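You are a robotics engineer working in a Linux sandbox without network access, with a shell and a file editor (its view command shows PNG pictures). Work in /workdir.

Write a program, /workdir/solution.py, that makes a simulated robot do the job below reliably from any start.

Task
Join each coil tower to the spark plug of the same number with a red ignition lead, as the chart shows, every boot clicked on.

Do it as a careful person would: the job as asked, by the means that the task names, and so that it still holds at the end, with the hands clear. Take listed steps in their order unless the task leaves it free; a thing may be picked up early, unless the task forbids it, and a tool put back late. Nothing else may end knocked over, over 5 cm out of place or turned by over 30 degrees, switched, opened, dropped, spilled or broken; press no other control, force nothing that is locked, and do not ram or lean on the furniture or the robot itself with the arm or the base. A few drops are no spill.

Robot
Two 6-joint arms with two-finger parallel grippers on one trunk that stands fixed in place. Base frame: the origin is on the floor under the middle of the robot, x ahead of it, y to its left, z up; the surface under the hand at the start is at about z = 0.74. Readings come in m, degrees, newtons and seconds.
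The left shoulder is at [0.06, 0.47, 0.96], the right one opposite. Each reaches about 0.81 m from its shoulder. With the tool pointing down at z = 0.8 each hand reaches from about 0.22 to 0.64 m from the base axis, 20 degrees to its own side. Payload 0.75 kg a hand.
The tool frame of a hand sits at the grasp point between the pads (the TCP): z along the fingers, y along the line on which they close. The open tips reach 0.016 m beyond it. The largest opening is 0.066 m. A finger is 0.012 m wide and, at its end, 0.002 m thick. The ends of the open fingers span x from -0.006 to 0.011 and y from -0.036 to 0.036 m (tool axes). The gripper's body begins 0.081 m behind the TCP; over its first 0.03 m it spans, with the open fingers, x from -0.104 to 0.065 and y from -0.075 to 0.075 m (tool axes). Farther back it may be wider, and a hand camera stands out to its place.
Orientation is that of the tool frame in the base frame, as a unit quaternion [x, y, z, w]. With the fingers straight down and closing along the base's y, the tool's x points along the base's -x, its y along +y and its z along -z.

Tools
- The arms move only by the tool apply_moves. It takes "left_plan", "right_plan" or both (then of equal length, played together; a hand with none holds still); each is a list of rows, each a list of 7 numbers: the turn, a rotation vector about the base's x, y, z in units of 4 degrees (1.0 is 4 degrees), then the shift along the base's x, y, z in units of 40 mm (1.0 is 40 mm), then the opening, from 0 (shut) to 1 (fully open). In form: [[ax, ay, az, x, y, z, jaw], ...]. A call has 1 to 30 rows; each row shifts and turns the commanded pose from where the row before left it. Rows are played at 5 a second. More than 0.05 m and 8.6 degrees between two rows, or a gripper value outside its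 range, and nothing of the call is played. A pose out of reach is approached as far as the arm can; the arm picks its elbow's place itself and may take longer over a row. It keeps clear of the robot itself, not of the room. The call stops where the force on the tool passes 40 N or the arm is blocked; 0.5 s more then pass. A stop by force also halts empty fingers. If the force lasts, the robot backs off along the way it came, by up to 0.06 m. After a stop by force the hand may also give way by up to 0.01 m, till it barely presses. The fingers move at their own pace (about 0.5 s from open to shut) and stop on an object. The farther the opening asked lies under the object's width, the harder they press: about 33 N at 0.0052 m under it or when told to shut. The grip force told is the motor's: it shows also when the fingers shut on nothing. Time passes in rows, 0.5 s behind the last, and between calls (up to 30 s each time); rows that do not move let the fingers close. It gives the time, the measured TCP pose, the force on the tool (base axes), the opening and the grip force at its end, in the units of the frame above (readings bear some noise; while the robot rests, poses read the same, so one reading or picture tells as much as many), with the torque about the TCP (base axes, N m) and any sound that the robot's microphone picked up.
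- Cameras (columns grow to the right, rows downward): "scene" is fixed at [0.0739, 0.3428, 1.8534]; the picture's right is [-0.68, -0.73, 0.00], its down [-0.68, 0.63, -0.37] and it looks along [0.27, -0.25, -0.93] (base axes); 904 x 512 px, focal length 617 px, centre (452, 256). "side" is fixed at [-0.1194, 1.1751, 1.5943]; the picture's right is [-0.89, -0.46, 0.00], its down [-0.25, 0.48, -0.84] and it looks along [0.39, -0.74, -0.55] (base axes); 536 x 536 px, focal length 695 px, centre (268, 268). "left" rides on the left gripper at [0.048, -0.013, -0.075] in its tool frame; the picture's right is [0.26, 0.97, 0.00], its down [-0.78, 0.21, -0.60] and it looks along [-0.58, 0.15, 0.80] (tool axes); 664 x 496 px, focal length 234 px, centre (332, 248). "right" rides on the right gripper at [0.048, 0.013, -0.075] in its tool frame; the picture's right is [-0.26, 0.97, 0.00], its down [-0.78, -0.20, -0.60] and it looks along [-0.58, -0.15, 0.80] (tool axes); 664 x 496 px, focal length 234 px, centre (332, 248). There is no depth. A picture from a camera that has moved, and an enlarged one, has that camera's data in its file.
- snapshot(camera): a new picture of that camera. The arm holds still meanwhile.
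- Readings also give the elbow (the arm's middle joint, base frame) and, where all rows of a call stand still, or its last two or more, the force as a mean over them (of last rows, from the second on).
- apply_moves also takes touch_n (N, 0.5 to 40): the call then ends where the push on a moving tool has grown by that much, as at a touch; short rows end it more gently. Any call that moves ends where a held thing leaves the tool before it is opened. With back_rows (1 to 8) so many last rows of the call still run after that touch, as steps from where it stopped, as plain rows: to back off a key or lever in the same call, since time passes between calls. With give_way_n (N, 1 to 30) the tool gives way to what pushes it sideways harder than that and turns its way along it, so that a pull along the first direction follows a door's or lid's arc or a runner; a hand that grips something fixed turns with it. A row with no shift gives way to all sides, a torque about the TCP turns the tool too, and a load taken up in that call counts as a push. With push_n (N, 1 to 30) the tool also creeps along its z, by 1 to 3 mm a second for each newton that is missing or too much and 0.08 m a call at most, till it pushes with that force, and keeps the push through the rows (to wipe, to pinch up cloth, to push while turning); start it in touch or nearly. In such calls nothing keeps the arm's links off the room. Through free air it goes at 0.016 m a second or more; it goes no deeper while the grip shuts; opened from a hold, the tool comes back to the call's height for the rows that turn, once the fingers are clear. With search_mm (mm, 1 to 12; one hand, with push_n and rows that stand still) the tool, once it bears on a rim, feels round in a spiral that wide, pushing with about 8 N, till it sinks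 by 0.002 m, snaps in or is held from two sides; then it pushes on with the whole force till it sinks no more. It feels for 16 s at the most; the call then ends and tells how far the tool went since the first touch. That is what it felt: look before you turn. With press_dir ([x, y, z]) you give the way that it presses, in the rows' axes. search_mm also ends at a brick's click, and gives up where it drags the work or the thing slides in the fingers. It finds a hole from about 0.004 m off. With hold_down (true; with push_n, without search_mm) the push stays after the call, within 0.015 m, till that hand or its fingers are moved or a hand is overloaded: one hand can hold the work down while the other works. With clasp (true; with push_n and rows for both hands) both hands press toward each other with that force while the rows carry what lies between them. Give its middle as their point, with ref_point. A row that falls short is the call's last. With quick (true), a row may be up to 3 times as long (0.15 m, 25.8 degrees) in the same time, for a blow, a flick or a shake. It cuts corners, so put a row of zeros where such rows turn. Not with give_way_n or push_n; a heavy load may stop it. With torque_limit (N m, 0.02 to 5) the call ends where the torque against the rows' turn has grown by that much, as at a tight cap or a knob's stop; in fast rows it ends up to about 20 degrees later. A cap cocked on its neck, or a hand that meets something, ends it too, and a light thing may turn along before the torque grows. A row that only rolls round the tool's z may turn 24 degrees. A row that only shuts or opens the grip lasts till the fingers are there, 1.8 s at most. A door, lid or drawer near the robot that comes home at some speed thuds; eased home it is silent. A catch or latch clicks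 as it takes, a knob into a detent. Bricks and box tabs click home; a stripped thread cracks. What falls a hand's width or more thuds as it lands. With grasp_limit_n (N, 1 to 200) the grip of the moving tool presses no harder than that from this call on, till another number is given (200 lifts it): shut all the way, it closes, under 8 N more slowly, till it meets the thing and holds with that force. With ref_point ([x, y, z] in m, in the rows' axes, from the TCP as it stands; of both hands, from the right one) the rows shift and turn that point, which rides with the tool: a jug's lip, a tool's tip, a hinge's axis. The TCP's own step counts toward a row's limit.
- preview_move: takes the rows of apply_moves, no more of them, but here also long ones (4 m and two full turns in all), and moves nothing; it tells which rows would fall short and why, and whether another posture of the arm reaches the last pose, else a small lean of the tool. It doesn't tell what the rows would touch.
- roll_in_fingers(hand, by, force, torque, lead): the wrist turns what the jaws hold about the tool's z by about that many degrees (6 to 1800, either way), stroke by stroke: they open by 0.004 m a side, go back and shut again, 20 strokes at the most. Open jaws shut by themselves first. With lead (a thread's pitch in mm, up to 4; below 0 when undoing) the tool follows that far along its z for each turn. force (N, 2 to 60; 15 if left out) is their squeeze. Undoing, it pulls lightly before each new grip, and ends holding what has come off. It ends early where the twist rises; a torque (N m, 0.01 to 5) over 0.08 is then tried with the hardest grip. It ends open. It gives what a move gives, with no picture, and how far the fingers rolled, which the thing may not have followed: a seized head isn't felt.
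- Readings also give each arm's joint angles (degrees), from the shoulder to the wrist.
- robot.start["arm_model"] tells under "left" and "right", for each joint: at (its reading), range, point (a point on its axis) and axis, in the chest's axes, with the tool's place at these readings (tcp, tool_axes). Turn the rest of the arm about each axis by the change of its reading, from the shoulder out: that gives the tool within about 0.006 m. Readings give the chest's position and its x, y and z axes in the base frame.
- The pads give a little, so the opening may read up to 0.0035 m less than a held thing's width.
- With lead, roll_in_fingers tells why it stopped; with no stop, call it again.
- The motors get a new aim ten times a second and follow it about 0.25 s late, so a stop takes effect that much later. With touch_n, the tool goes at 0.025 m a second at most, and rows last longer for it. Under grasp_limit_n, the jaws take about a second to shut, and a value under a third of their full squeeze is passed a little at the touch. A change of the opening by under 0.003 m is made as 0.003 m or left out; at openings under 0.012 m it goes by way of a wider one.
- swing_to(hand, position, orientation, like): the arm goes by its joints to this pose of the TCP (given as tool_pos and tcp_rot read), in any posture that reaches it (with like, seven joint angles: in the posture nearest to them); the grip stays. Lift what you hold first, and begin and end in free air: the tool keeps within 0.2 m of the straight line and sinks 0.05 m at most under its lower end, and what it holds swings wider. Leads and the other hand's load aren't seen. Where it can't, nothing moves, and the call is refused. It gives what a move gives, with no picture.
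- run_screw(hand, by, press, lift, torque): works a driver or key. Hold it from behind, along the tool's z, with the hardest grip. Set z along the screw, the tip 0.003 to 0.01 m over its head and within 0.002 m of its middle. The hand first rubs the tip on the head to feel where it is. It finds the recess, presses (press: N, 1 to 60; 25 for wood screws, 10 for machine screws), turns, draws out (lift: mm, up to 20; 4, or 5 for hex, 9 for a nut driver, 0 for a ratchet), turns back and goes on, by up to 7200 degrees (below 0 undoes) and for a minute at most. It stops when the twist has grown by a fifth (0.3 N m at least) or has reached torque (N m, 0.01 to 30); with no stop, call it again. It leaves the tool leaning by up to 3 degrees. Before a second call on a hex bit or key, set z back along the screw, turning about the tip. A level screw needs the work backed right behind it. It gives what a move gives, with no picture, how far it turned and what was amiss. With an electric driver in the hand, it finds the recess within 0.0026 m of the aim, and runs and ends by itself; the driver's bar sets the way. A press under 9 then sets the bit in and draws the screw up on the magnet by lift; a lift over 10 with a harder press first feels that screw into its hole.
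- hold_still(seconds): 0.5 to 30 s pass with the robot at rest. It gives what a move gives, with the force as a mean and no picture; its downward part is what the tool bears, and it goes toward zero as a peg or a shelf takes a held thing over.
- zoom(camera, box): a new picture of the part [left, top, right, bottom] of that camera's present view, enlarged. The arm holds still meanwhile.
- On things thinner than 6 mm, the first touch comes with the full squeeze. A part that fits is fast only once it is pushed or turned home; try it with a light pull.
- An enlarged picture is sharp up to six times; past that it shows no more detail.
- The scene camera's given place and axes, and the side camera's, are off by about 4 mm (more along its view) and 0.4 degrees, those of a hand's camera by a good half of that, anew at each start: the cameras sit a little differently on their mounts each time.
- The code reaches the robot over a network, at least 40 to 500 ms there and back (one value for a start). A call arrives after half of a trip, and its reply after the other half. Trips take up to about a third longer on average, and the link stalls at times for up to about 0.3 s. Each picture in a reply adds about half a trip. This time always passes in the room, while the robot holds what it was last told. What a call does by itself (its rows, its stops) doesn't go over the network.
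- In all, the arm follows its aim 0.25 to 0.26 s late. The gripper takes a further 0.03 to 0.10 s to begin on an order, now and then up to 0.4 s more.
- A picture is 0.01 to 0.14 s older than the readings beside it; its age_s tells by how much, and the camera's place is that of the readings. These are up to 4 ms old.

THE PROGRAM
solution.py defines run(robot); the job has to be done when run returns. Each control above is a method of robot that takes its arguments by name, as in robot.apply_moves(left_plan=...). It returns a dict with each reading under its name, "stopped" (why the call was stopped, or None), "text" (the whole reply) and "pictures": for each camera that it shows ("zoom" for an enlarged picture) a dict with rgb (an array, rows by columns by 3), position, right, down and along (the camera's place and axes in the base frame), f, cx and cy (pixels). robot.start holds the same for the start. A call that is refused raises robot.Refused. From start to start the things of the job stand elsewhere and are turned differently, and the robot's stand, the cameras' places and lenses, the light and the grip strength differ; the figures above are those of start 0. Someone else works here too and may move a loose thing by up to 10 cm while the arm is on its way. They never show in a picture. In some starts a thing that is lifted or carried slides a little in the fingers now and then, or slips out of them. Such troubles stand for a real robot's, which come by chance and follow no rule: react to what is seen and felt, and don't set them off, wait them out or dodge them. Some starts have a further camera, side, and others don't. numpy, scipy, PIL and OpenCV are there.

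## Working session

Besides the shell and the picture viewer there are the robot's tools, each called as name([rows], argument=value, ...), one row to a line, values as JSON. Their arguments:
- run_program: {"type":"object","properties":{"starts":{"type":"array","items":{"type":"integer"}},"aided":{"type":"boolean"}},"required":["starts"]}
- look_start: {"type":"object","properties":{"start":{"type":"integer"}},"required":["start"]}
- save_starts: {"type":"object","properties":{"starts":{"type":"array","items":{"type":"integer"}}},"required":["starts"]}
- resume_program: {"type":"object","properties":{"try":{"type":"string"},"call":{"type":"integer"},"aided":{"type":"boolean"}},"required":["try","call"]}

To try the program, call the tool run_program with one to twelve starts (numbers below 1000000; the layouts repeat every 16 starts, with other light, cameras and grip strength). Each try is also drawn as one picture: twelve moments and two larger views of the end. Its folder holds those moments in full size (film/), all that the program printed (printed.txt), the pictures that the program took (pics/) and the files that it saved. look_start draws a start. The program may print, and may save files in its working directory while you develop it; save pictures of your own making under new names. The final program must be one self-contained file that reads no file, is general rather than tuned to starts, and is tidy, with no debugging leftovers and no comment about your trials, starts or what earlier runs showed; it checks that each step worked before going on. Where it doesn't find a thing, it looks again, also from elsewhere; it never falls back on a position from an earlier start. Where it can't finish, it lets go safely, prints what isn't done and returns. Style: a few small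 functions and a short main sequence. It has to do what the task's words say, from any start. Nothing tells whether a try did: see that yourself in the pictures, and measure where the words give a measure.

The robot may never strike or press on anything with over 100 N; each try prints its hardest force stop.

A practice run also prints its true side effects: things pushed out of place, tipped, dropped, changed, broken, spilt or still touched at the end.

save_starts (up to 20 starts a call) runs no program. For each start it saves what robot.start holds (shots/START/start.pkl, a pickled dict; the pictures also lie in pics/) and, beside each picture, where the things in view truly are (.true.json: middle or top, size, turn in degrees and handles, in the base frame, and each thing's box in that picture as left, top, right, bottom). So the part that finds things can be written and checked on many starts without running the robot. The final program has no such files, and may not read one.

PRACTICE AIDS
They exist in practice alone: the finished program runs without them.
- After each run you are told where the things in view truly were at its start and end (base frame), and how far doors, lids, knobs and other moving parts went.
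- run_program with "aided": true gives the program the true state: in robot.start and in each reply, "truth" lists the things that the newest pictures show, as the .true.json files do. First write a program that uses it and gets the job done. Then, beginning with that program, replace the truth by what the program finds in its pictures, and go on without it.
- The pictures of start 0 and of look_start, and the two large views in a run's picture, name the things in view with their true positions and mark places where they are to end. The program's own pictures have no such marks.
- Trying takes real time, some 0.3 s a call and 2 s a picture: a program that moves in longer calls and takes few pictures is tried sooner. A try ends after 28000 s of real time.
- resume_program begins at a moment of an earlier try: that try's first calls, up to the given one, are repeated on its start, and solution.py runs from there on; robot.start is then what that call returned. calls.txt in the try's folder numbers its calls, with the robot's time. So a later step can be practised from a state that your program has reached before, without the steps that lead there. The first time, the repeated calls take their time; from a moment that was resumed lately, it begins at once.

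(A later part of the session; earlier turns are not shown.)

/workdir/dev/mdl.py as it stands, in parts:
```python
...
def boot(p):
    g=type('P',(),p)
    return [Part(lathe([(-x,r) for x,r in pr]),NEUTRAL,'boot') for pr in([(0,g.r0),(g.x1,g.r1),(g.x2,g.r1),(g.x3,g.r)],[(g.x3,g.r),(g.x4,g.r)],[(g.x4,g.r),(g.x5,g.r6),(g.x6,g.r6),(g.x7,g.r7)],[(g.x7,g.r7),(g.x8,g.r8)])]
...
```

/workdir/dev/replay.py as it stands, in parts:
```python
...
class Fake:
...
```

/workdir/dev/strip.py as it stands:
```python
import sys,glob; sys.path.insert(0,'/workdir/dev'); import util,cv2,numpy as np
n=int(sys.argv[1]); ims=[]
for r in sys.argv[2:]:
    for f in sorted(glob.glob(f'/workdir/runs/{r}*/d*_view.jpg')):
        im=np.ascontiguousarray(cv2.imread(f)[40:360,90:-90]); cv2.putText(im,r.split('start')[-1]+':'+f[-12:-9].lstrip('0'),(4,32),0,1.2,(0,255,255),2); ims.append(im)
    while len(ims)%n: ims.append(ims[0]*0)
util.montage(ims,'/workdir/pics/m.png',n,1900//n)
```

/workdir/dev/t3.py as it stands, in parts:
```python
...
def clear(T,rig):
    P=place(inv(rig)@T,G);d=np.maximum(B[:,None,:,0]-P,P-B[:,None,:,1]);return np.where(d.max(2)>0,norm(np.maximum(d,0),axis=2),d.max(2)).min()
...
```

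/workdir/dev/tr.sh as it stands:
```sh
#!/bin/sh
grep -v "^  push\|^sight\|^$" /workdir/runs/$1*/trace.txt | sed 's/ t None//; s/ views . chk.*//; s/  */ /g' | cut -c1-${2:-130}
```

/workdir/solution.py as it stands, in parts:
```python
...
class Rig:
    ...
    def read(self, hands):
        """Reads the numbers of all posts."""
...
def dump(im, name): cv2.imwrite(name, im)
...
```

run_program(starts=[92,93,94,95,97,98,100,103,106,107])

```text
start 92: the program ran to its end; ended at 637 s after 415 calls; force stops 0; side effects: none; picture: runs/032_start92/film.png
truly, at the start (base frame, m): red ignition lead middle [0.45, 0.439, 0.744]; grey coil boot middle [0.594, 0.474, 0.75], turned -89.0 degrees; black plug boot middle [0.594, 0.409, 0.749], turned -89.0 degrees; red ignition lead middle [0.384, 0.307, 0.744]; grey coil boot middle [0.537, 0.331, 0.75], turned -92.0 degrees; black plug boot middle [0.518, 0.269, 0.749], turned -90.0 degrees; red ignition lead middle [0.315, -0.211, 0.744]; grey coil boot middle [0.466, -0.229, 0.75], turned -109.0 degrees; black plug boot middle [0.437, -0.287, 0.749], turned -109.0 degrees; red ignition lead middle [0.415, -0.358, 0.744]; grey coil boot middle [0.561, -0.316, 0.75], turned -85.0 degrees; black plug boot middle [0.558, -0.381, 0.749], turned -85.0 degrees; ignition lead chart middle [0.753, 0.14, 0.873], turned -93.0 degrees
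truly, at the end (base frame, m): red ignition lead middle [0.395, 0.037, 0.781]; grey coil boot middle [0.507, 0.144, 0.79], turned -89.0 degrees; black plug boot middle [0.51, -0.015, 0.791], turned -90.0 degrees; red ignition lead middle [0.393, -0.038, 0.784]; grey coil boot middle [0.507, 0.065, 0.79], turned -89.0 degrees; black plug boot middle [0.51, -0.059, 0.79], turned -92.0 degrees; red ignition lead middle [0.374, -0.005, 0.76]; grey coil boot middle [0.507, 0.105, 0.79], turned -89.0 degrees; black plug boot middle [0.51, -0.105, 0.79], turned -91.0 degrees; red ignition lead middle [0.392, 0.016, 0.768]; grey coil boot middle [0.507, 0.184, 0.79], turned -89.0 degrees; black plug boot middle [0.51, -0.149, 0.79], turned -92.0 degrees
views 10 snaps 8 | All four leads are clicked on.
snap at 22 24 22 18 14 32 20 24 | held by tail 0

start 93: the program ran to its end; ended at 944 s after 633 calls; force stops 0; side effects: none; picture: runs/032_start93/film.png
truly, at the start (base frame, m): red ignition lead middle [0.472, 0.362, 0.746]; grey coil boot middle [0.608, 0.425, 0.75], turned -78.0 degrees; black plug boot middle [0.618, 0.358, 0.749], turned -79.0 degrees; red ignition lead middle [0.391, 0.285, 0.744]; grey coil boot middle [0.536, 0.288, 0.75], turned -101.0 degrees; black plug boot middle [0.531, 0.253, 0.749], turned -93.0 degrees; red ignition lead middle [0.311, -0.366, 0.744]; grey coil boot middle [0.421, -0.262, 0.75], turned -58.0 degrees; black plug boot middle [0.448, -0.32, 0.749], turned -58.0 degrees; red ignition lead middle [0.391, -0.353, 0.751]; grey coil boot middle [0.543, -0.377, 0.75], turned -117.0 degrees; black plug boot middle [0.507, -0.43, 0.749], turned -117.0 degrees
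truly, at the end (base frame, m): red ignition lead middle [0.369, 0.009, 0.769]; grey coil boot middle [0.507, 0.095, 0.79], turned -90.0 degrees; black plug boot middle [0.51, -0.065, 0.79], turned -91.0 degrees; red ignition lead middle [0.39, -0.034, 0.78]; grey coil boot middle [0.507, 0.135, 0.79], turned -89.0 degrees; black plug boot middle [0.51, -0.2, 0.79], turned -90.0 degrees; red ignition lead middle [0.373, -0.054, 0.765]; grey coil boot middle [0.507, 0.055, 0.79], turned -88.0 degrees; black plug boot middle [0.51, -0.155, 0.79], turned -91.0 degrees; red ignition lead middle [0.368, -0.061, 0.769]; grey coil boot middle [0.507, 0.015, 0.79], turned -90.0 degrees; black plug boot middle [0.51, -0.11, 0.79], turned -90.0 degrees
views 17 snaps 9 | the boot does not lie right in the fingers | the boot does not lie right in the fingers | the boot does not lie right in the fingers | the boot does not lie right in the fingers | the boot does not lie right in the fingers | TAKE_OFF tower 4 | All four leads are clicked on.
snap at 18 26 18 26 26 30 22 20 26 | held by tail 0

start 94: the program ran to its end; ended at 561 s after 443 calls; force stops 1, the hardest at 40 N; side effects: none; picture: runs/032_start94/film.png
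truly, at the start (base frame, m): red ignition lead middle [0.498, 0.435, 0.744]; grey coil boot middle [0.649, 0.451, 0.75], turned -96.0 degrees; black plug boot middle [0.635, 0.388, 0.749], turned -96.0 degrees; red ignition lead middle [0.341, 0.188, 0.744]; grey coil boot middle [0.487, 0.227, 0.75], turned -87.0 degrees; black plug boot middle [0.482, 0.162, 0.749], turned -87.0 degrees; red ignition lead middle [0.326, -0.258, 0.751]; grey coil boot middle [0.461, -0.19, 0.75], turned -72.0 degrees; black plug boot middle [0.467, -0.245, 0.751], turned -75.0 degrees; red ignition lead middle [0.324, -0.28, 0.772]; grey coil boot middle [0.468, -0.304, 0.751], turned -134.0 degrees; black plug boot middle [0.431, -0.375, 0.754], turned -41.0 degrees
truly, at the end (base frame, m): red ignition lead middle [0.391, 0.044, 0.779]; grey coil boot middle [0.507, 0.145, 0.79], turned -89.0 degrees; black plug boot middle [0.51, -0.015, 0.79], turned -91.0 degrees; red ignition lead middle [0.371, -0.024, 0.768]; grey coil boot middle [0.507, 0.065, 0.79], turned -90.0 degrees; black plug boot middle [0.51, -0.06, 0.79], turned -90.0 degrees; red ignition lead middle [0.375, -0.018, 0.772]; grey coil boot middle [0.507, 0.105, 0.79], turned -89.0 degrees; black plug boot middle [0.51, -0.105, 0.79], turned -91.0 degrees; red ignition lead middle [0.398, 0.001, 0.778]; grey coil boot middle [0.507, 0.185, 0.79], turned -89.0 degrees; black plug boot middle [0.51, -0.15, 0.79], turned -91.0 degrees
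views 11 snaps 8 | STOP 79 stopped in row 2 (left hand): the force on the tool  | the boot does not lie right in the fingers | All four leads are clicked on.
snap at 34 16 16 26 28 18 24 22 | held by tail 0

start 95: the program ran to its end; ended at 904 s after 657 calls; force stops 0; side effects: none; picture: runs/032_start95/film.png
truly, at the start (base frame, m): red ignition lead middle [0.353, 0.311, 0.75]; grey coil boot middle [0.454, 0.409, 0.751], turned 144.0 degrees; black plug boot middle [0.473, 0.383, 0.749], turned 116.0 degrees; red ignition lead middle [0.349, 0.254, 0.746]; grey coil boot middle [0.462, 0.16, 0.75], turned -142.0 degrees; black plug boot middle [0.409, 0.117, 0.749], turned -144.0 degrees; red ignition lead middle [0.34, -0.178, 0.744]; grey coil boot middle [0.486, -0.136, 0.75], turned -86.0 degrees; black plug boot middle [0.483, -0.201, 0.749], turned -86.0 degrees; red ignition lead middle [0.345, -0.467, 0.744]; grey coil boot middle [0.453, -0.361, 0.75], turned -57.0 degrees; black plug boot middle [0.481, -0.419, 0.749], turned -57.0 degrees
truly, at the end (base frame, m): red ignition lead middle [0.424, -0.023, 0.778]; grey coil boot middle [0.507, 0.135, 0.79], turned 90.0 degrees; black plug boot middle [0.51, -0.199, 0.79], turned 88.0 degrees; red ignition lead middle [0.368, 0.008, 0.779]; grey coil boot middle [0.507, 0.095, 0.79], turned -91.0 degrees; black plug boot middle [0.51, -0.065, 0.79], turned -90.0 degrees; red ignition lead middle [0.374, -0.058, 0.763]; grey coil boot middle [0.507, 0.054, 0.79], turned -88.0 degrees; black plug boot middle [0.51, -0.155, 0.79], turned -91.0 degrees; red ignition lead middle [0.367, -0.055, 0.766]; grey coil boot middle [0.507, 0.015, 0.79], turned -88.0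 degrees; black plug boot middle [0.51, -0.11, 0.79], turned -90.0 degrees
views 19 snaps 9 | the left hand falls short | TAKE_OFF tower 4 | All four leads are clicked on.
snap at 18 22 30 18 26 26 26 14 28 | held by tail 0

start 97: the program ran to its end; ended at 694 s after 423 calls; force stops 0; side effects: none; picture: runs/032_start97/film.png
truly, at the start (base frame, m): red ignition lead middle [0.353, 0.367, 0.744]; grey coil boot middle [0.505, 0.359, 0.75], turned -105.0 degrees; black plug boot middle [0.481, 0.299, 0.749], turned -105.0 degrees; red ignition lead middle [0.302, 0.156, 0.744]; grey coil boot middle [0.444, 0.103, 0.75], turned -122.0 degrees; black plug boot middle [0.403, 0.053, 0.749], turned -122.0 degrees; red ignition lead middle [0.309, -0.188, 0.744]; grey coil boot middle [0.447, -0.249, 0.75], turned -126.0 degrees; black plug boot middle [0.403, -0.297, 0.749], turned -126.0 degrees; red ignition lead middle [0.409, -0.5, 0.744]; grey coil boot middle [0.531, -0.411, 0.75], turned -66.0 degrees; black plug boot middle [0.551, -0.472, 0.749], turned -66.0 degrees
truly, at the end (base frame, m): red ignition lead middle [0.39, -0.085, 0.774]; grey coil boot middle [0.507, 0.085, 0.79], turned -89.0 degrees; black plug boot middle [0.51, -0.25, 0.79], turned -92.0 degrees; red ignition lead middle [0.369, -0.04, 0.763]; grey coil boot middle [0.507, 0.045, 0.79], turned -90.0 degrees; black plug boot middle [0.51, -0.115, 0.79], turned -91.0 degrees; red ignition lead middle [0.372, -0.101, 0.766]; grey coil boot middle [0.507, 0.005, 0.79], turned -89.0 degrees; black plug boot middle [0.51, -0.205, 0.79], turned -91.0 degrees; red ignition lead middle [0.388, -0.056, 0.782]; grey coil boot middle [0.507, -0.035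, 0.79], turned -89.0 degrees; black plug boot middle [0.51, -0.159, 0.79], turned -92.0 degrees
views 9 snaps 8 | STOP 77 stopped in row 1 (right hand): the held thing left t | PRESS_ON plug 1 | All four leads are clicked on.
snap at 22 16 14 32 26 26 26 24 | held by tail 1

start 98: the program ran to its end; ended at 572 s after 419 calls; force stops 1, the hardest at 40 N; side effects: none; picture: runs/032_start98/film.png
truly, at the start (base frame, m): red ignition lead middle [0.347, 0.487, 0.744]; grey coil boot middle [0.494, 0.525, 0.75], turned -87.0 degrees; black plug boot middle [0.489, 0.461, 0.749], turned -87.0 degrees; red ignition lead middle [0.284, 0.233, 0.744]; grey coil boot middle [0.435, 0.25, 0.75], turned -95.0 degrees; black plug boot middle [0.421, 0.187, 0.749], turned -95.0 degrees; red ignition lead middle [0.285, -0.107, 0.744]; grey coil boot middle [0.434, -0.129, 0.75], turned -110.0 degrees; black plug boot middle [0.405, -0.186, 0.749], turned -110.0 degrees; red ignition lead middle [0.446, -0.256, 0.744]; grey coil boot middle [0.596, -0.235, 0.75], turned -94.0 degrees; black plug boot middle [0.583, -0.298, 0.749], turned -94.0 degrees
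truly, at the end (base frame, m): red ignition lead middle [0.39, 0.094, 0.779]; grey coil boot middle [0.507, 0.194, 0.79], turned -87.0 degrees; black plug boot middle [0.51, 0.035, 0.79], turned -91.0 degrees; red ignition lead middle [0.37, 0.034, 0.763]; grey coil boot middle [0.507, 0.115, 0.79], turned -90.0 degrees; black plug boot middle [0.51, -0.01, 0.79], turned -90.0 degrees; red ignition lead middle [0.374, 0.036, 0.767]; grey coil boot middle [0.507, 0.155, 0.79], turned -89.0 degrees; black plug boot middle [0.51, -0.055, 0.79], turned -91.0 degrees; red ignition lead middle [0.398, 0.054, 0.775]; grey coil boot middle [0.507, 0.235, 0.79], turned -89.0 degrees; black plug boot middle [0.51, -0.1, 0.79], turned -91.0 degrees
views 10 snaps 8 | STOP 413 stopped in row 2 (left hand): the force on the tool | All four leads are clicked on.
snap at 28 22 22 26 24 16 24 24 | held by tail 0

start 100: the program ran to its end; ended at 761 s after 557 calls; force stops 0; side effects: none; picture: runs/032_start100/film.png
truly, at the start (base frame, m): red ignition lead middle [0.46, 0.42, 0.744]; grey coil boot middle [0.608, 0.451, 0.75], turned -90.0 degrees; black plug boot middle [0.6, 0.387, 0.749], turned -91.0 degrees; red ignition lead middle [0.383, 0.297, 0.744]; grey coil boot middle [0.517, 0.367, 0.75], turned -74.0 degrees; black plug boot middle [0.527, 0.305, 0.749], turned -73.0 degrees; red ignition lead middle [0.454, -0.195, 0.744]; grey coil boot middle [0.608, -0.216, 0.75], turned -129.0 degrees; black plug boot middle [0.562, -0.261, 0.749], turned -129.0 degrees; red ignition lead middle [0.305, -0.369, 0.744]; grey coil boot middle [0.456, -0.364, 0.75], turned -100.0 degrees; black plug boot middle [0.438, -0.425, 0.749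], turned -100.0 degrees; ignition lead chart middle [0.727, 0.058, 0.873], turned -96.0 degrees
truly, at the end (base frame, m): red ignition lead middle [0.345, 0.035, 0.78]; grey coil boot middle [0.457, 0.144, 0.79], turned -88.0 degrees; black plug boot middle [0.458, -0.014, 0.79], turned -92.0 degrees; red ignition lead middle [0.337, -0.012, 0.777]; grey coil boot middle [0.457, 0.064, 0.789], turned -87.0 degrees; black plug boot middle [0.46, -0.06, 0.79], turned -91.0 degrees; red ignition lead middle [0.355, 0.0, 0.77]; grey coil boot middle [0.457, 0.185, 0.79], turned -89.0 degrees; black plug boot middle [0.46, -0.149, 0.79], turned -92.0 degrees; red ignition lead middle [0.366, -0.006, 0.777]; grey coil boot middle [0.457, 0.105, 0.79], turned -89.0 degrees; black plug boot middle [0.46, -0.105, 0.79], turned -90.0 degrees
views 11 snaps 8 | the boot does not lie right in the fingers | PRESS_ON plug 1 | PRESS_ON plug 1 | PRESS_ON plug 1 | All four leads are clicked on.
snap at 28 18 20 38 24 20 16 30 | held by tail 3

start 103: the program ran to its end; ended at 631 s after 486 calls; force stops 1, the hardest at 40 N; side effects: none; picture: runs/032_start103/film.png
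truly, at the start (base frame, m): red ignition lead middle [0.308, 0.353, 0.744]; grey coil boot middle [0.459, 0.372, 0.75], turned -95.0 degrees; black plug boot middle [0.446, 0.309, 0.749], turned -95.0 degrees; red ignition lead middle [0.433, 0.355, 0.749]; grey coil boot middle [0.574, 0.306, 0.75], turned -123.0 degrees; black plug boot middle [0.532, 0.257, 0.749], turned -123.0 degrees; red ignition lead middle [0.275, -0.19, 0.744]; grey coil boot middle [0.417, -0.244, 0.75], turned -123.0 degrees; black plug boot middle [0.375, -0.293, 0.749], turned -123.0 degrees; red ignition lead middle [0.404, -0.368, 0.744]; grey coil boot middle [0.536, -0.294, 0.75], turned -72.0 degrees; black plug boot middle [0.548, -0.357, 0.749], turned -72.0 degrees
truly, at the end (base frame, m): red ignition lead middle [0.319, 0.008, 0.765]; grey coil boot middle [0.457, 0.095, 0.79], turned -89.0 degrees; black plug boot middle [0.46, -0.065, 0.79], turned -91.0 degrees; red ignition lead middle [0.34, -0.035, 0.77]; grey coil boot middle [0.457, 0.134, 0.79], turned -88.0 degrees; black plug boot middle [0.46, -0.199, 0.79], turned -92.0 degrees; red ignition lead middle [0.322, -0.051, 0.77]; grey coil boot middle [0.457, 0.055, 0.79], turned -90.0 degrees; black plug boot middle [0.46, -0.155, 0.79], turned -91.0 degrees; red ignition lead middle [0.316, -0.052, 0.772]; grey coil boot middle [0.457, 0.015, 0.79], turned -92.0 degrees; black plug boot middle [0.46, -0.11, 0.79], turned -90.0 degrees
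views 12 snaps 8 | STOP 105 stopped in row 2 (left hand): the force on the tool | the boot does not lie right in the fingers | All four leads are clicked on.
snap at 32 22 20 26 28 20 24 18 | held by tail 0

start 106: the program ran to its end; ended at 622 s after 467 calls; force stops 0; side effects: none; picture: runs/032_start106/film.png
truly, at the start (base frame, m): red ignition lead middle [0.429, 0.337, 0.744]; grey coil boot middle [0.567, 0.4, 0.75], turned -77.0 degrees; black plug boot middle [0.573, 0.336, 0.749], turned -77.0 degrees; red ignition lead middle [0.298, 0.11, 0.744]; grey coil boot middle [0.419, 0.201, 0.75], turned -65.0 degrees; black plug boot middle [0.439, 0.139, 0.749], turned -65.0 degrees; red ignition lead middle [0.338, -0.143, 0.746]; grey coil boot middle [0.487, -0.168, 0.75], turned -112.0 degrees; black plug boot middle [0.452, -0.238, 0.75], turned -118.0 degrees; red ignition lead middle [0.45, -0.243, 0.744]; grey coil boot middle [0.596, -0.286, 0.75], turned -118.0 degrees; black plug boot middle [0.559, -0.339, 0.749], turned -118.0 degrees
truly, at the end (base frame, m): red ignition lead middle [0.391, -0.005, 0.783]; grey coil boot middle [0.507, 0.094, 0.79], turned -89.0 degrees; black plug boot middle [0.51, -0.064, 0.79], turned -92.0 degrees; red ignition lead middle [0.391, -0.037, 0.77]; grey coil boot middle [0.507, 0.134, 0.79], turned -88.0 degrees; black plug boot middle [0.51, -0.2, 0.79], turned -92.0 degrees; red ignition lead middle [0.373, -0.053, 0.762]; grey coil boot middle [0.507, 0.054, 0.79], turned -88.0 degrees; black plug boot middle [0.51, -0.155, 0.79], turned -91.0 degrees; red ignition lead middle [0.369, -0.065, 0.768]; grey coil boot middle [0.507, 0.014, 0.79], turned -88.0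 degrees; black plug boot middle [0.51, -0.11, 0.79], turned -90.0 degrees
views 12 snaps 8 | the grasp failed | All four leads are clicked on.
snap at 20 32 20 26 24 18 20 22 | held by tail 0

start 107: the program ran to its end; ended at 849 s after 560 calls; force stops 0; side effects: none; picture: runs/032_start107/film.png
truly, at the start (base frame, m): red ignition lead middle [0.426, 0.422, 0.744]; grey coil boot middle [0.577, 0.43, 0.75], turned -99.0 degrees; black plug boot middle [0.559, 0.368, 0.749], turned -99.0 degrees; red ignition lead middle [0.32, 0.297, 0.744]; grey coil boot middle [0.466, 0.257, 0.75], turned -117.0 degrees; black plug boot middle [0.43, 0.204, 0.749], turned -117.0 degrees; red ignition lead middle [0.321, -0.361, 0.748]; grey coil boot middle [0.416, -0.248, 0.751], turned -49.0 degrees; black plug boot middle [0.43, -0.271, 0.75], turned -40.0 degrees; red ignition lead middle [0.421, -0.333, 0.744]; grey coil boot middle [0.564, -0.278, 0.75], turned -81.0 degrees; black plug boot middle [0.562, -0.345, 0.749], turned -78.0 degrees
truly, at the end (base frame, m): red ignition lead middle [0.391, -0.005, 0.783]; grey coil boot middle [0.507, 0.095, 0.79], turned -89.0 degrees; black plug boot middle [0.51, -0.064, 0.79], turned -91.0 degrees; red ignition lead middle [0.391, -0.037, 0.77]; grey coil boot middle [0.507, 0.134, 0.79], turned -88.0 degrees; black plug boot middle [0.51, -0.199, 0.79], turned -92.0 degrees; red ignition lead middle [0.373, -0.051, 0.761]; grey coil boot middle [0.507, 0.055, 0.789], turned -88.0 degrees; black plug boot middle [0.51, -0.155, 0.79], turned -91.0 degrees; red ignition lead middle [0.369, -0.064, 0.767]; grey coil boot middle [0.507, 0.014, 0.79], turned -88.0 degrees; black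 plug boot middle [0.51, -0.11, 0.79], turned -90.0 degrees
views 14 snaps 8 | the boot does not lie right in the fingers | STOP 343 stopped in row 1 (left hand): the held thing left t | PRESS_ON tower 2 | PRESS_ON tower 2 | the boot does not lie right in the fingers | the boot does not lie right in the fingers | All four leads are clicked on.
snap at 16 30 18 24 26 24 20 34 | held by tail 2
```

```bash
cd /workdir; rm -rf dev/src_ctx8b; cp -r src dev/src_ctx8b; dev/tr.sh 032_start93 130 | grep -v "^down\|^aim\|^partner leads" | sed -n '14,75p'
```

```text
lying 24 0.89 0.9 [-3.3 -3.2 1.9] [-2.6 1. -0. ] False
lifted 131 z 0.8277 w 0.0115 [-1.4 -0.6 -3.2]
VIEW 25 call 146 t1.00 p1.00 p1.00 t1.00 t0.99 p0.99
grasp l tower 4 c 0.0 [0.52 0.26] [30. 22. 0.] SEAT
lying 26 0.72 0.85 [-4. -1.5 3.5] [ 2.1 -0.1 0. ] False
lifted 154 z 0.8283 w 0.0187 [-1.6 0.8 -4.1]
held 27 0.64 0.85 [-0.9 0.1 1.8] [ 0.1 0.5 -0. ] 0.0
VIEW 29 call 185 p1.00 t1.00 p1.00 p1.00 t0.99
partner 30 [75.1 78.8 3.8] totals [89.5 92.8 0. 56.2] len 0.498
grasp r plug 4 c 0.2 [ 0.4 -0.04] [-52. 10. 0.] SEAT
lying 31 0.92 0.9 [ 0.7 -1.8 12.5] [-2.8 -0.3 0. ] False
lifted 193 z 0.8256 w 0.0097 [ 0.2 -0.4 -3.2]
held 32 0.64 0.16 [-10.5 0.3 14.1] [-0.3 6.1 0. ] 0.0
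the boot does not lie right in the fingers
VIEW 33 call 210 p1.00 p1.00 t1.00 p1.00 t0.99
partner 34 [66.3 3.4 53.2] totals [81.1 0. 67.6 56.6] len 0.504
grasp r plug 4 c 0.0 [ 0.41 -0.2 ] [-60. 22. -0.] SEAT
lying 35 0.9 0.91 [-2. 0.6 0.8] [ -1.4 -10.1 -0.1] False
lifted 218 z 0.8304 w 0.0115 [-0.6 0. -3.8]
held 36 0.66 0.23 [-6. 0.9 19. ] [ 0.9 15.8 -0.3] 0.03
the boot does not lie right in the fingers
VIEW 37 call 235 p1.00 p1.00 t1.00 p1.00 t0.99
partner 38 [ 3.7 66.2 52.5] totals [ 0. 80.4 66.3 56.3] len 0.504
grasp r plug 4 c -0.0 [ 0.41 -0.21] [-60. 22. -0.] SEAT
lying 39 0.89 0.9 [-2.4 0.8 0.9] [-1.6 -9.7 -0.1] True
lifted 247 z 0.8324 w 0.0115 [-0.5 0.5 -2.6]
held 40 0.73 0.25 [-4.6 0.6 17.2] [ 0.6 16.3 -0.2] 0.03
the boot does not lie right in the fingers
VIEW 41 call 264 p1.00 t1.00 p1.00 p1.00 t0.99
partner 42 [66.8 53.2 3.5] totals [81.4 67.3 0. 56.5] len 0.504
grasp r plug 4 c 0.1 [ 0.4 -0.2] [-60. 22. 10.] SEAT
lying 43 0.87 0.86 [-0.9 0.3 0.7] [-2.4 -9.7 -0.5] False
lifted 272 z 0.8317 w 0.0115 [-0.8 0. -3.4]
held 44 0.67 0.24 [-6.3 0.9 19.6] [ 0.8 16.1 -0.2] 0.03
the boot does not lie right in the fingers
VIEW 45 call 289 p1.00 p1.00 t1.00 p1.00 t0.99
partner 46 [66.6 52.6 3.7] totals [81.1 66.7 0. 56.3] len 0.504
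grasp r plug 4 c -0.4 [ 0.41 -0.21] [-60. 22. -0.] SEAT
lying 47 0.89 0.91 [-2.3 0.3 0.9] [-1.7 -9.4 -0.1] True
lifted 301 z 0.8308 w 0.0115 [-0.3 -0.1 -3.7]
held 48 0.72 0.24 [-4.2 0.2 16.7] [ 0.2 16.1 -0. ] 0.03
the boot does not lie right in the fingers
VIEW 49 call 318 p1.00 t1.00 p1.00 p1.00 t0.99
partner 50 [66.5 52.7 3.6] totals [80.9 66.6 0. 56.4] len 0.504
TAKE_OFF tower 4
grasp l tower 4 c -0.5 [0.53 0.14] [-0. 22. 0.] LAY [0.46 0.47] 45.0
VIEW 51 call 356 t1.00 p1.00 t1.00 p1.00 t0.99 p0.97
grasp r tower 2 c 0.1 [ 0.56 -0.4 ] [-45. 22. 0.] SEAT
lying 52 0.78 0.91 [-2.4 1.4 4. ] [ 0.4 4.1 -0. ] False
lifted 365 z 0.8278 w 0.0187 [-0.9 0. -4.3]
held 53 0.68 0.82 [-0.3 -0.4 1.6] [-1.1 -0.1 0. ] 0.0
VIEW 55 call 400 p1.00 p1.00 t1.00 t1.00 p0.98
partner 56 [ 4.1 97.2 69.8] totals [ 0. 111.2 83.9 55.9] len 0.498
grasp r plug 2 c 0.0 [ 0.42 -0.25] [-60. 22. -0.] SEAT
lying 57 0.93 0.92 [1.8 3.3 1.2] [ 1.1 1.1 -0. ] False
lifted 408 z 0.83 w 0.0115 [-0.1 -0.6 -3.9]
held 58 0.72 0.77 [-4.4 -0.3 1.1] [-0.2 0.4 0. ] 0.0
VIEW 60 call 442 p1.00 t1.00 t1.00 p0.98
grasp l plug 1 c 0.3 [0.65 0.37] [ 8. 30. 0.] SEAT
lying 61 0.93 0.89 [-2.1 -3.4 2.6] [ 1. 0.8 -0.1] False
lifted 451 z 0.8257 w 0.0115 [-0.9 -0.1 -2.7]
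held 62 0.59 0.81 [-1.6 0.1 -1. ] [-0.2 -0.3 -0. ] 0.0
```

```bash
cd /workdir; python3 dev/strip.py 7 032_start93 032_start95; grep -h "^held" runs/03[12]*/trace.txt | awk '{s=$4; r=$NF; if (s<0.5||r>0.3) print}' | sed 's/  */ /g' | head -30; grep -c "^held" runs/03[12]*/trace.txt | awk -F: '{n+=$2} END {print n}'
```

```text
held 22 0.56 0.22 [-0.3 0.5 6.5] [ 0.8 15.6 -0.2] 0.02
held 34 0.64 0.11 [-8.9 -0.2 16.9] [-0.4 13.8 0.1] 0.03
held 43 0.48 0.25 [12.7 -0.7 19.4] [-2. 22.2 0.7] 0.04
held 52 0.42 0.14 [11.7 -0.9 18.6] [-1.4 20.5 0.5] 0.03
held 56 0.61 0.48 [ 0.4 -0.5 -5. ] [-0.6 12.2 0.1] 0.0
held 32 0.64 0.16 [-10.5 0.3 14.1] [-0.3 6.1 0. ] 0.0
held 36 0.66 0.23 [-6. 0.9 19. ] [ 0.9 15.8 -0.3] 0.03
held 40 0.73 0.25 [-4.6 0.6 17.2] [ 0.6 16.3 -0.2] 0.03
held 44 0.67 0.24 [-6.3 0.9 19.6] [ 0.8 16.1 -0.2] 0.03
held 48 0.72 0.24 [-4.2 0.2 16.7] [ 0.2 16.1 -0. ] 0.03
held 43 0.55 0.24 [-3.3 -0. 12.3] [ 0. 15.1 -0. ] 0.0
142
```

View /workdir/pics/m.png

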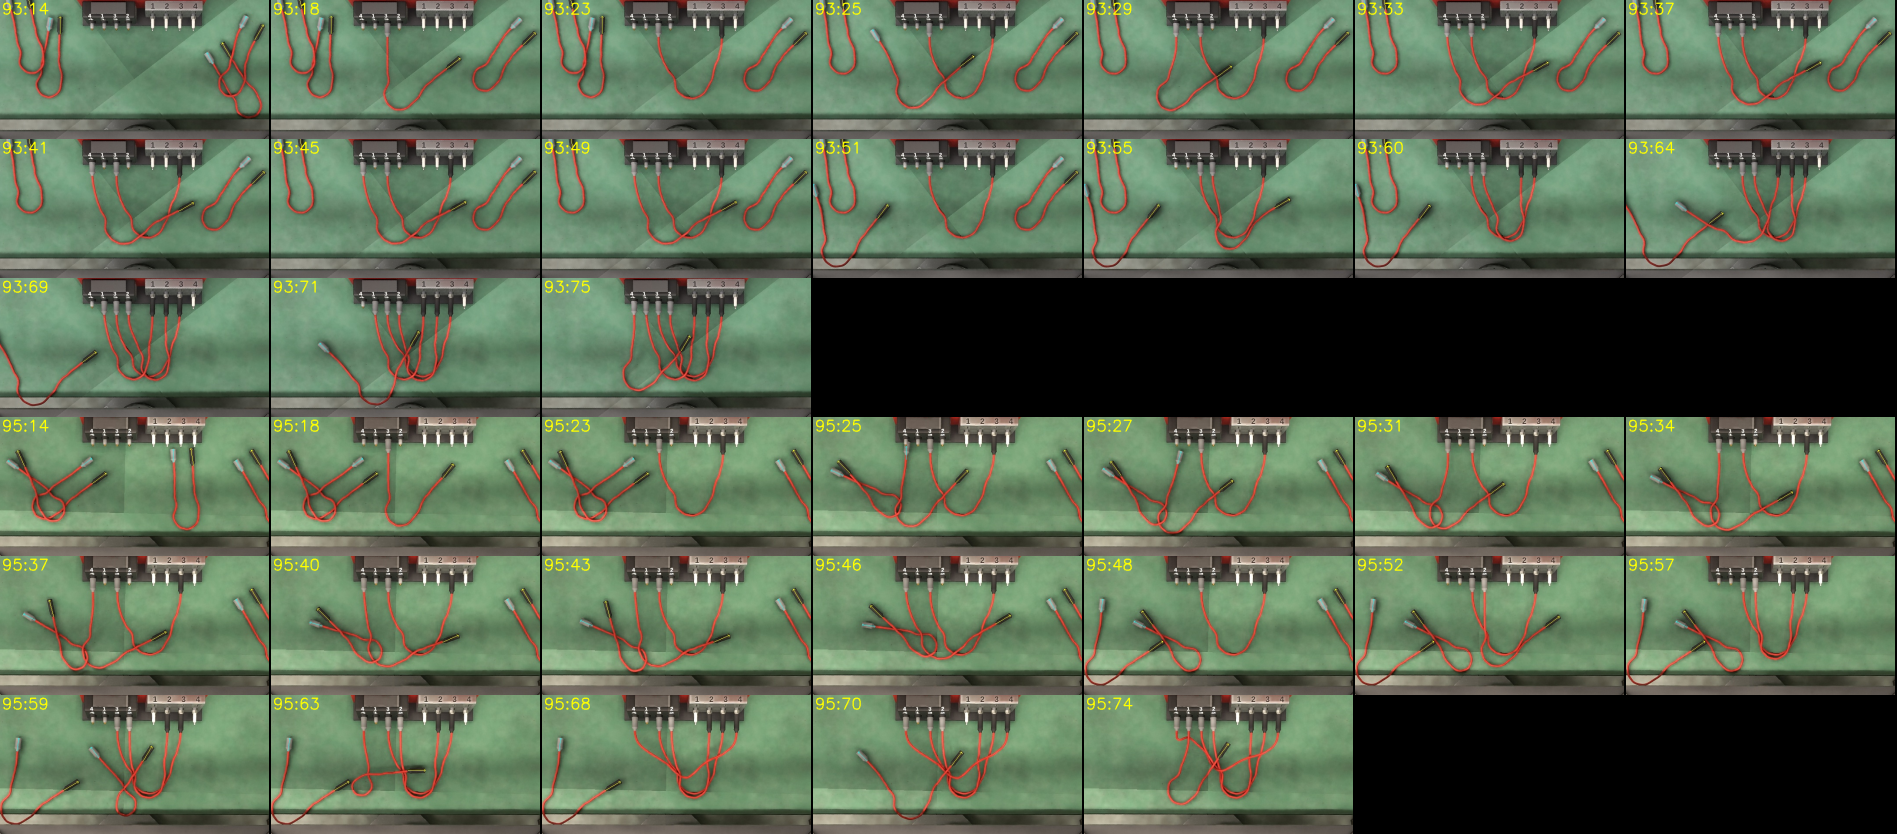

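```bash
cd /workdir; grep "^held" runs/03[12]*/trace.txt | awk '{s=$4; r=$NF; if (s<0.5||r>0.3) print $1,$2}' | sed 's/runs.//; s/.trace.txt:held//' | tr '\n' ';'; python3 - <<'E'
import cv2,glob,numpy as np,re
L=[]
for f in sorted(glob.glob('/workdir/runs/03[12]*/trace.txt')):
    for l in open(f):
        w=l.split()
        if w and w[0]=='held' and (float(w[3])<.5 or float(w[-1])>.3): L.append((f[:-9],int(w[1])))
L=[x for i,x in enumerate(L) if not(x[0].endswith('93/') and x[1]>36)]+[('/workdir/runs/032_start93/',58)]
ims=[]
for d,n in L:
    im=cv2.imread(glob.glob(f'{d}d{n:03d}_*')[0]); im=cv2.resize(im,(600,448)); cv2.putText(im,d[-6:-1]+f':{n}',(5,25),0,.8,(0,255,255),2); ims.append(im)
while len(ims)%3: ims.append(0*ims[0])
cv2.imwrite('/workdir/pics/m.png',np.vstack([np.hstack(ims[i:i+3]) for i in range(0,len(ims),3)]))
E
```

```text
032_start100 22;032_start103 34;032_start107 43;032_start107 52;032_start107 56;032_start93 32;032_start93 36;032_start93 40;032_start93 44;032_start93 48;032_start94 43;
```

View /workdir/pics/m.png

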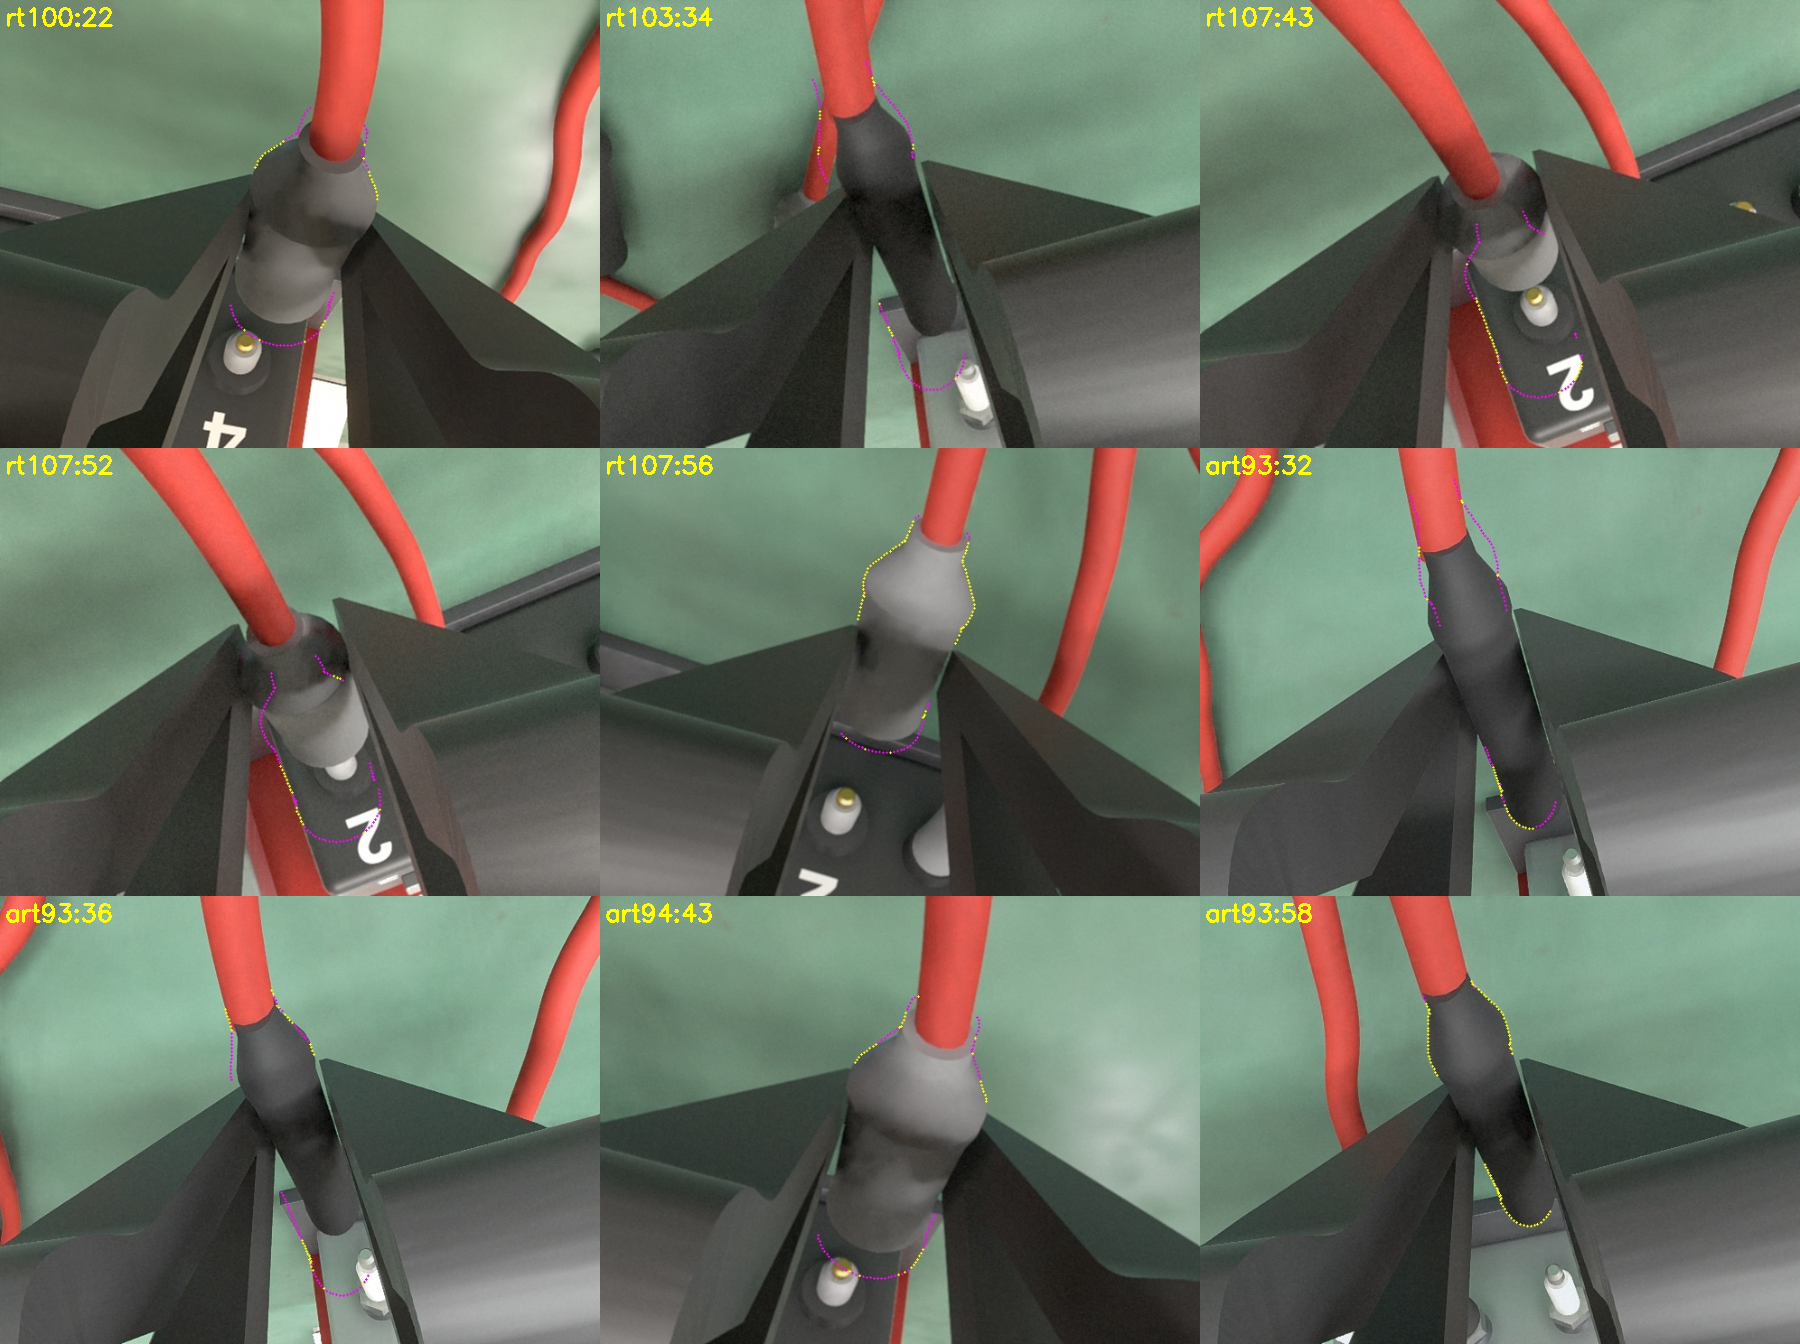

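```bash
cd /workdir/dev; cat > t23.py <<'E'
"""collects the held and lying views of runs -> dev/held/RUN.pkl"""
from replay import *
os.makedirs('/workdir/dev/held',exist_ok=True)
for run in sys.argv[1:]:
    r=Fake(run); ns={}; exec(open(r.run+'/solution.py').read(),ns); out=[]; cur={}
    def note(w,*a):
        if w=='fit':
            tag,shape,guess,score,fit,pic,hid,extra=a
            out.append(dict(cur,tag=tag,call=len(r.log),guess=guess,score=score,pose=fit.pose,share=fit.share,rgb=pic.rgb.astype(np.uint8),cam=(pic.pose,pic.f,pic.centre),hid=np.packbits(hid)))
    ns['note']=note; FH,FB=ns['find_held'],ns['find_boot']
    def fh(hand,kind,held): cur.clear(); cur.update(tool=hand.pose,opening=hand.opening,kind=kind.name,held=held,hand=hand.name); return FH(hand,kind,held)
    def fb(hand,view,boot): cur.clear(); cur.update(tool=hand.pose,kind=boot.kind.name,eye=view.eye,hand=hand.name); return FB(hand,view,boot)
    ns['find_held'],ns['find_boot']=fh,fb
    with contextlib.suppress(Done), contextlib.redirect_stdout(io.StringIO()): ns['real_run'](r)
    pickle.dump(out,open(f'/workdir/dev/held/{run}.pkl','wb')); print(run,len(out),len(r.log),len(r.full),flush=True)
E
export OMP_NUM_THREADS=1 OPENBLAS_NUM_THREADS=1
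(python3 t23.py 032_start93 032_start107 032_start94 032_start92 032_start97 032_start106 031_start80 031_start86 > /tmp/a.log 2>&1 &
python3 t23.py 032_start100 032_start103 032_start95 032_start98 031_start83 031_start85 031_start88 031_start89 > /tmp/b.log 2>&1; wait); cat /tmp/a.log /tmp/b.log
```

```text
032_start93 30 633 633
032_start107 26 560 560
032_start94 20 443 443
032_start92 18 415 415
032_start97 17 423 423
032_start106 20 467 467
031_start80 18 439 439
031_start86 22 490 490
032_start100 20 557 557
032_start103 21 486 486
032_start95 27 657 657
032_start98 18 419 419
031_start83 17 382 382
031_start85 18 424 424
031_start88 17 419 419
031_start89 17 386 386
```

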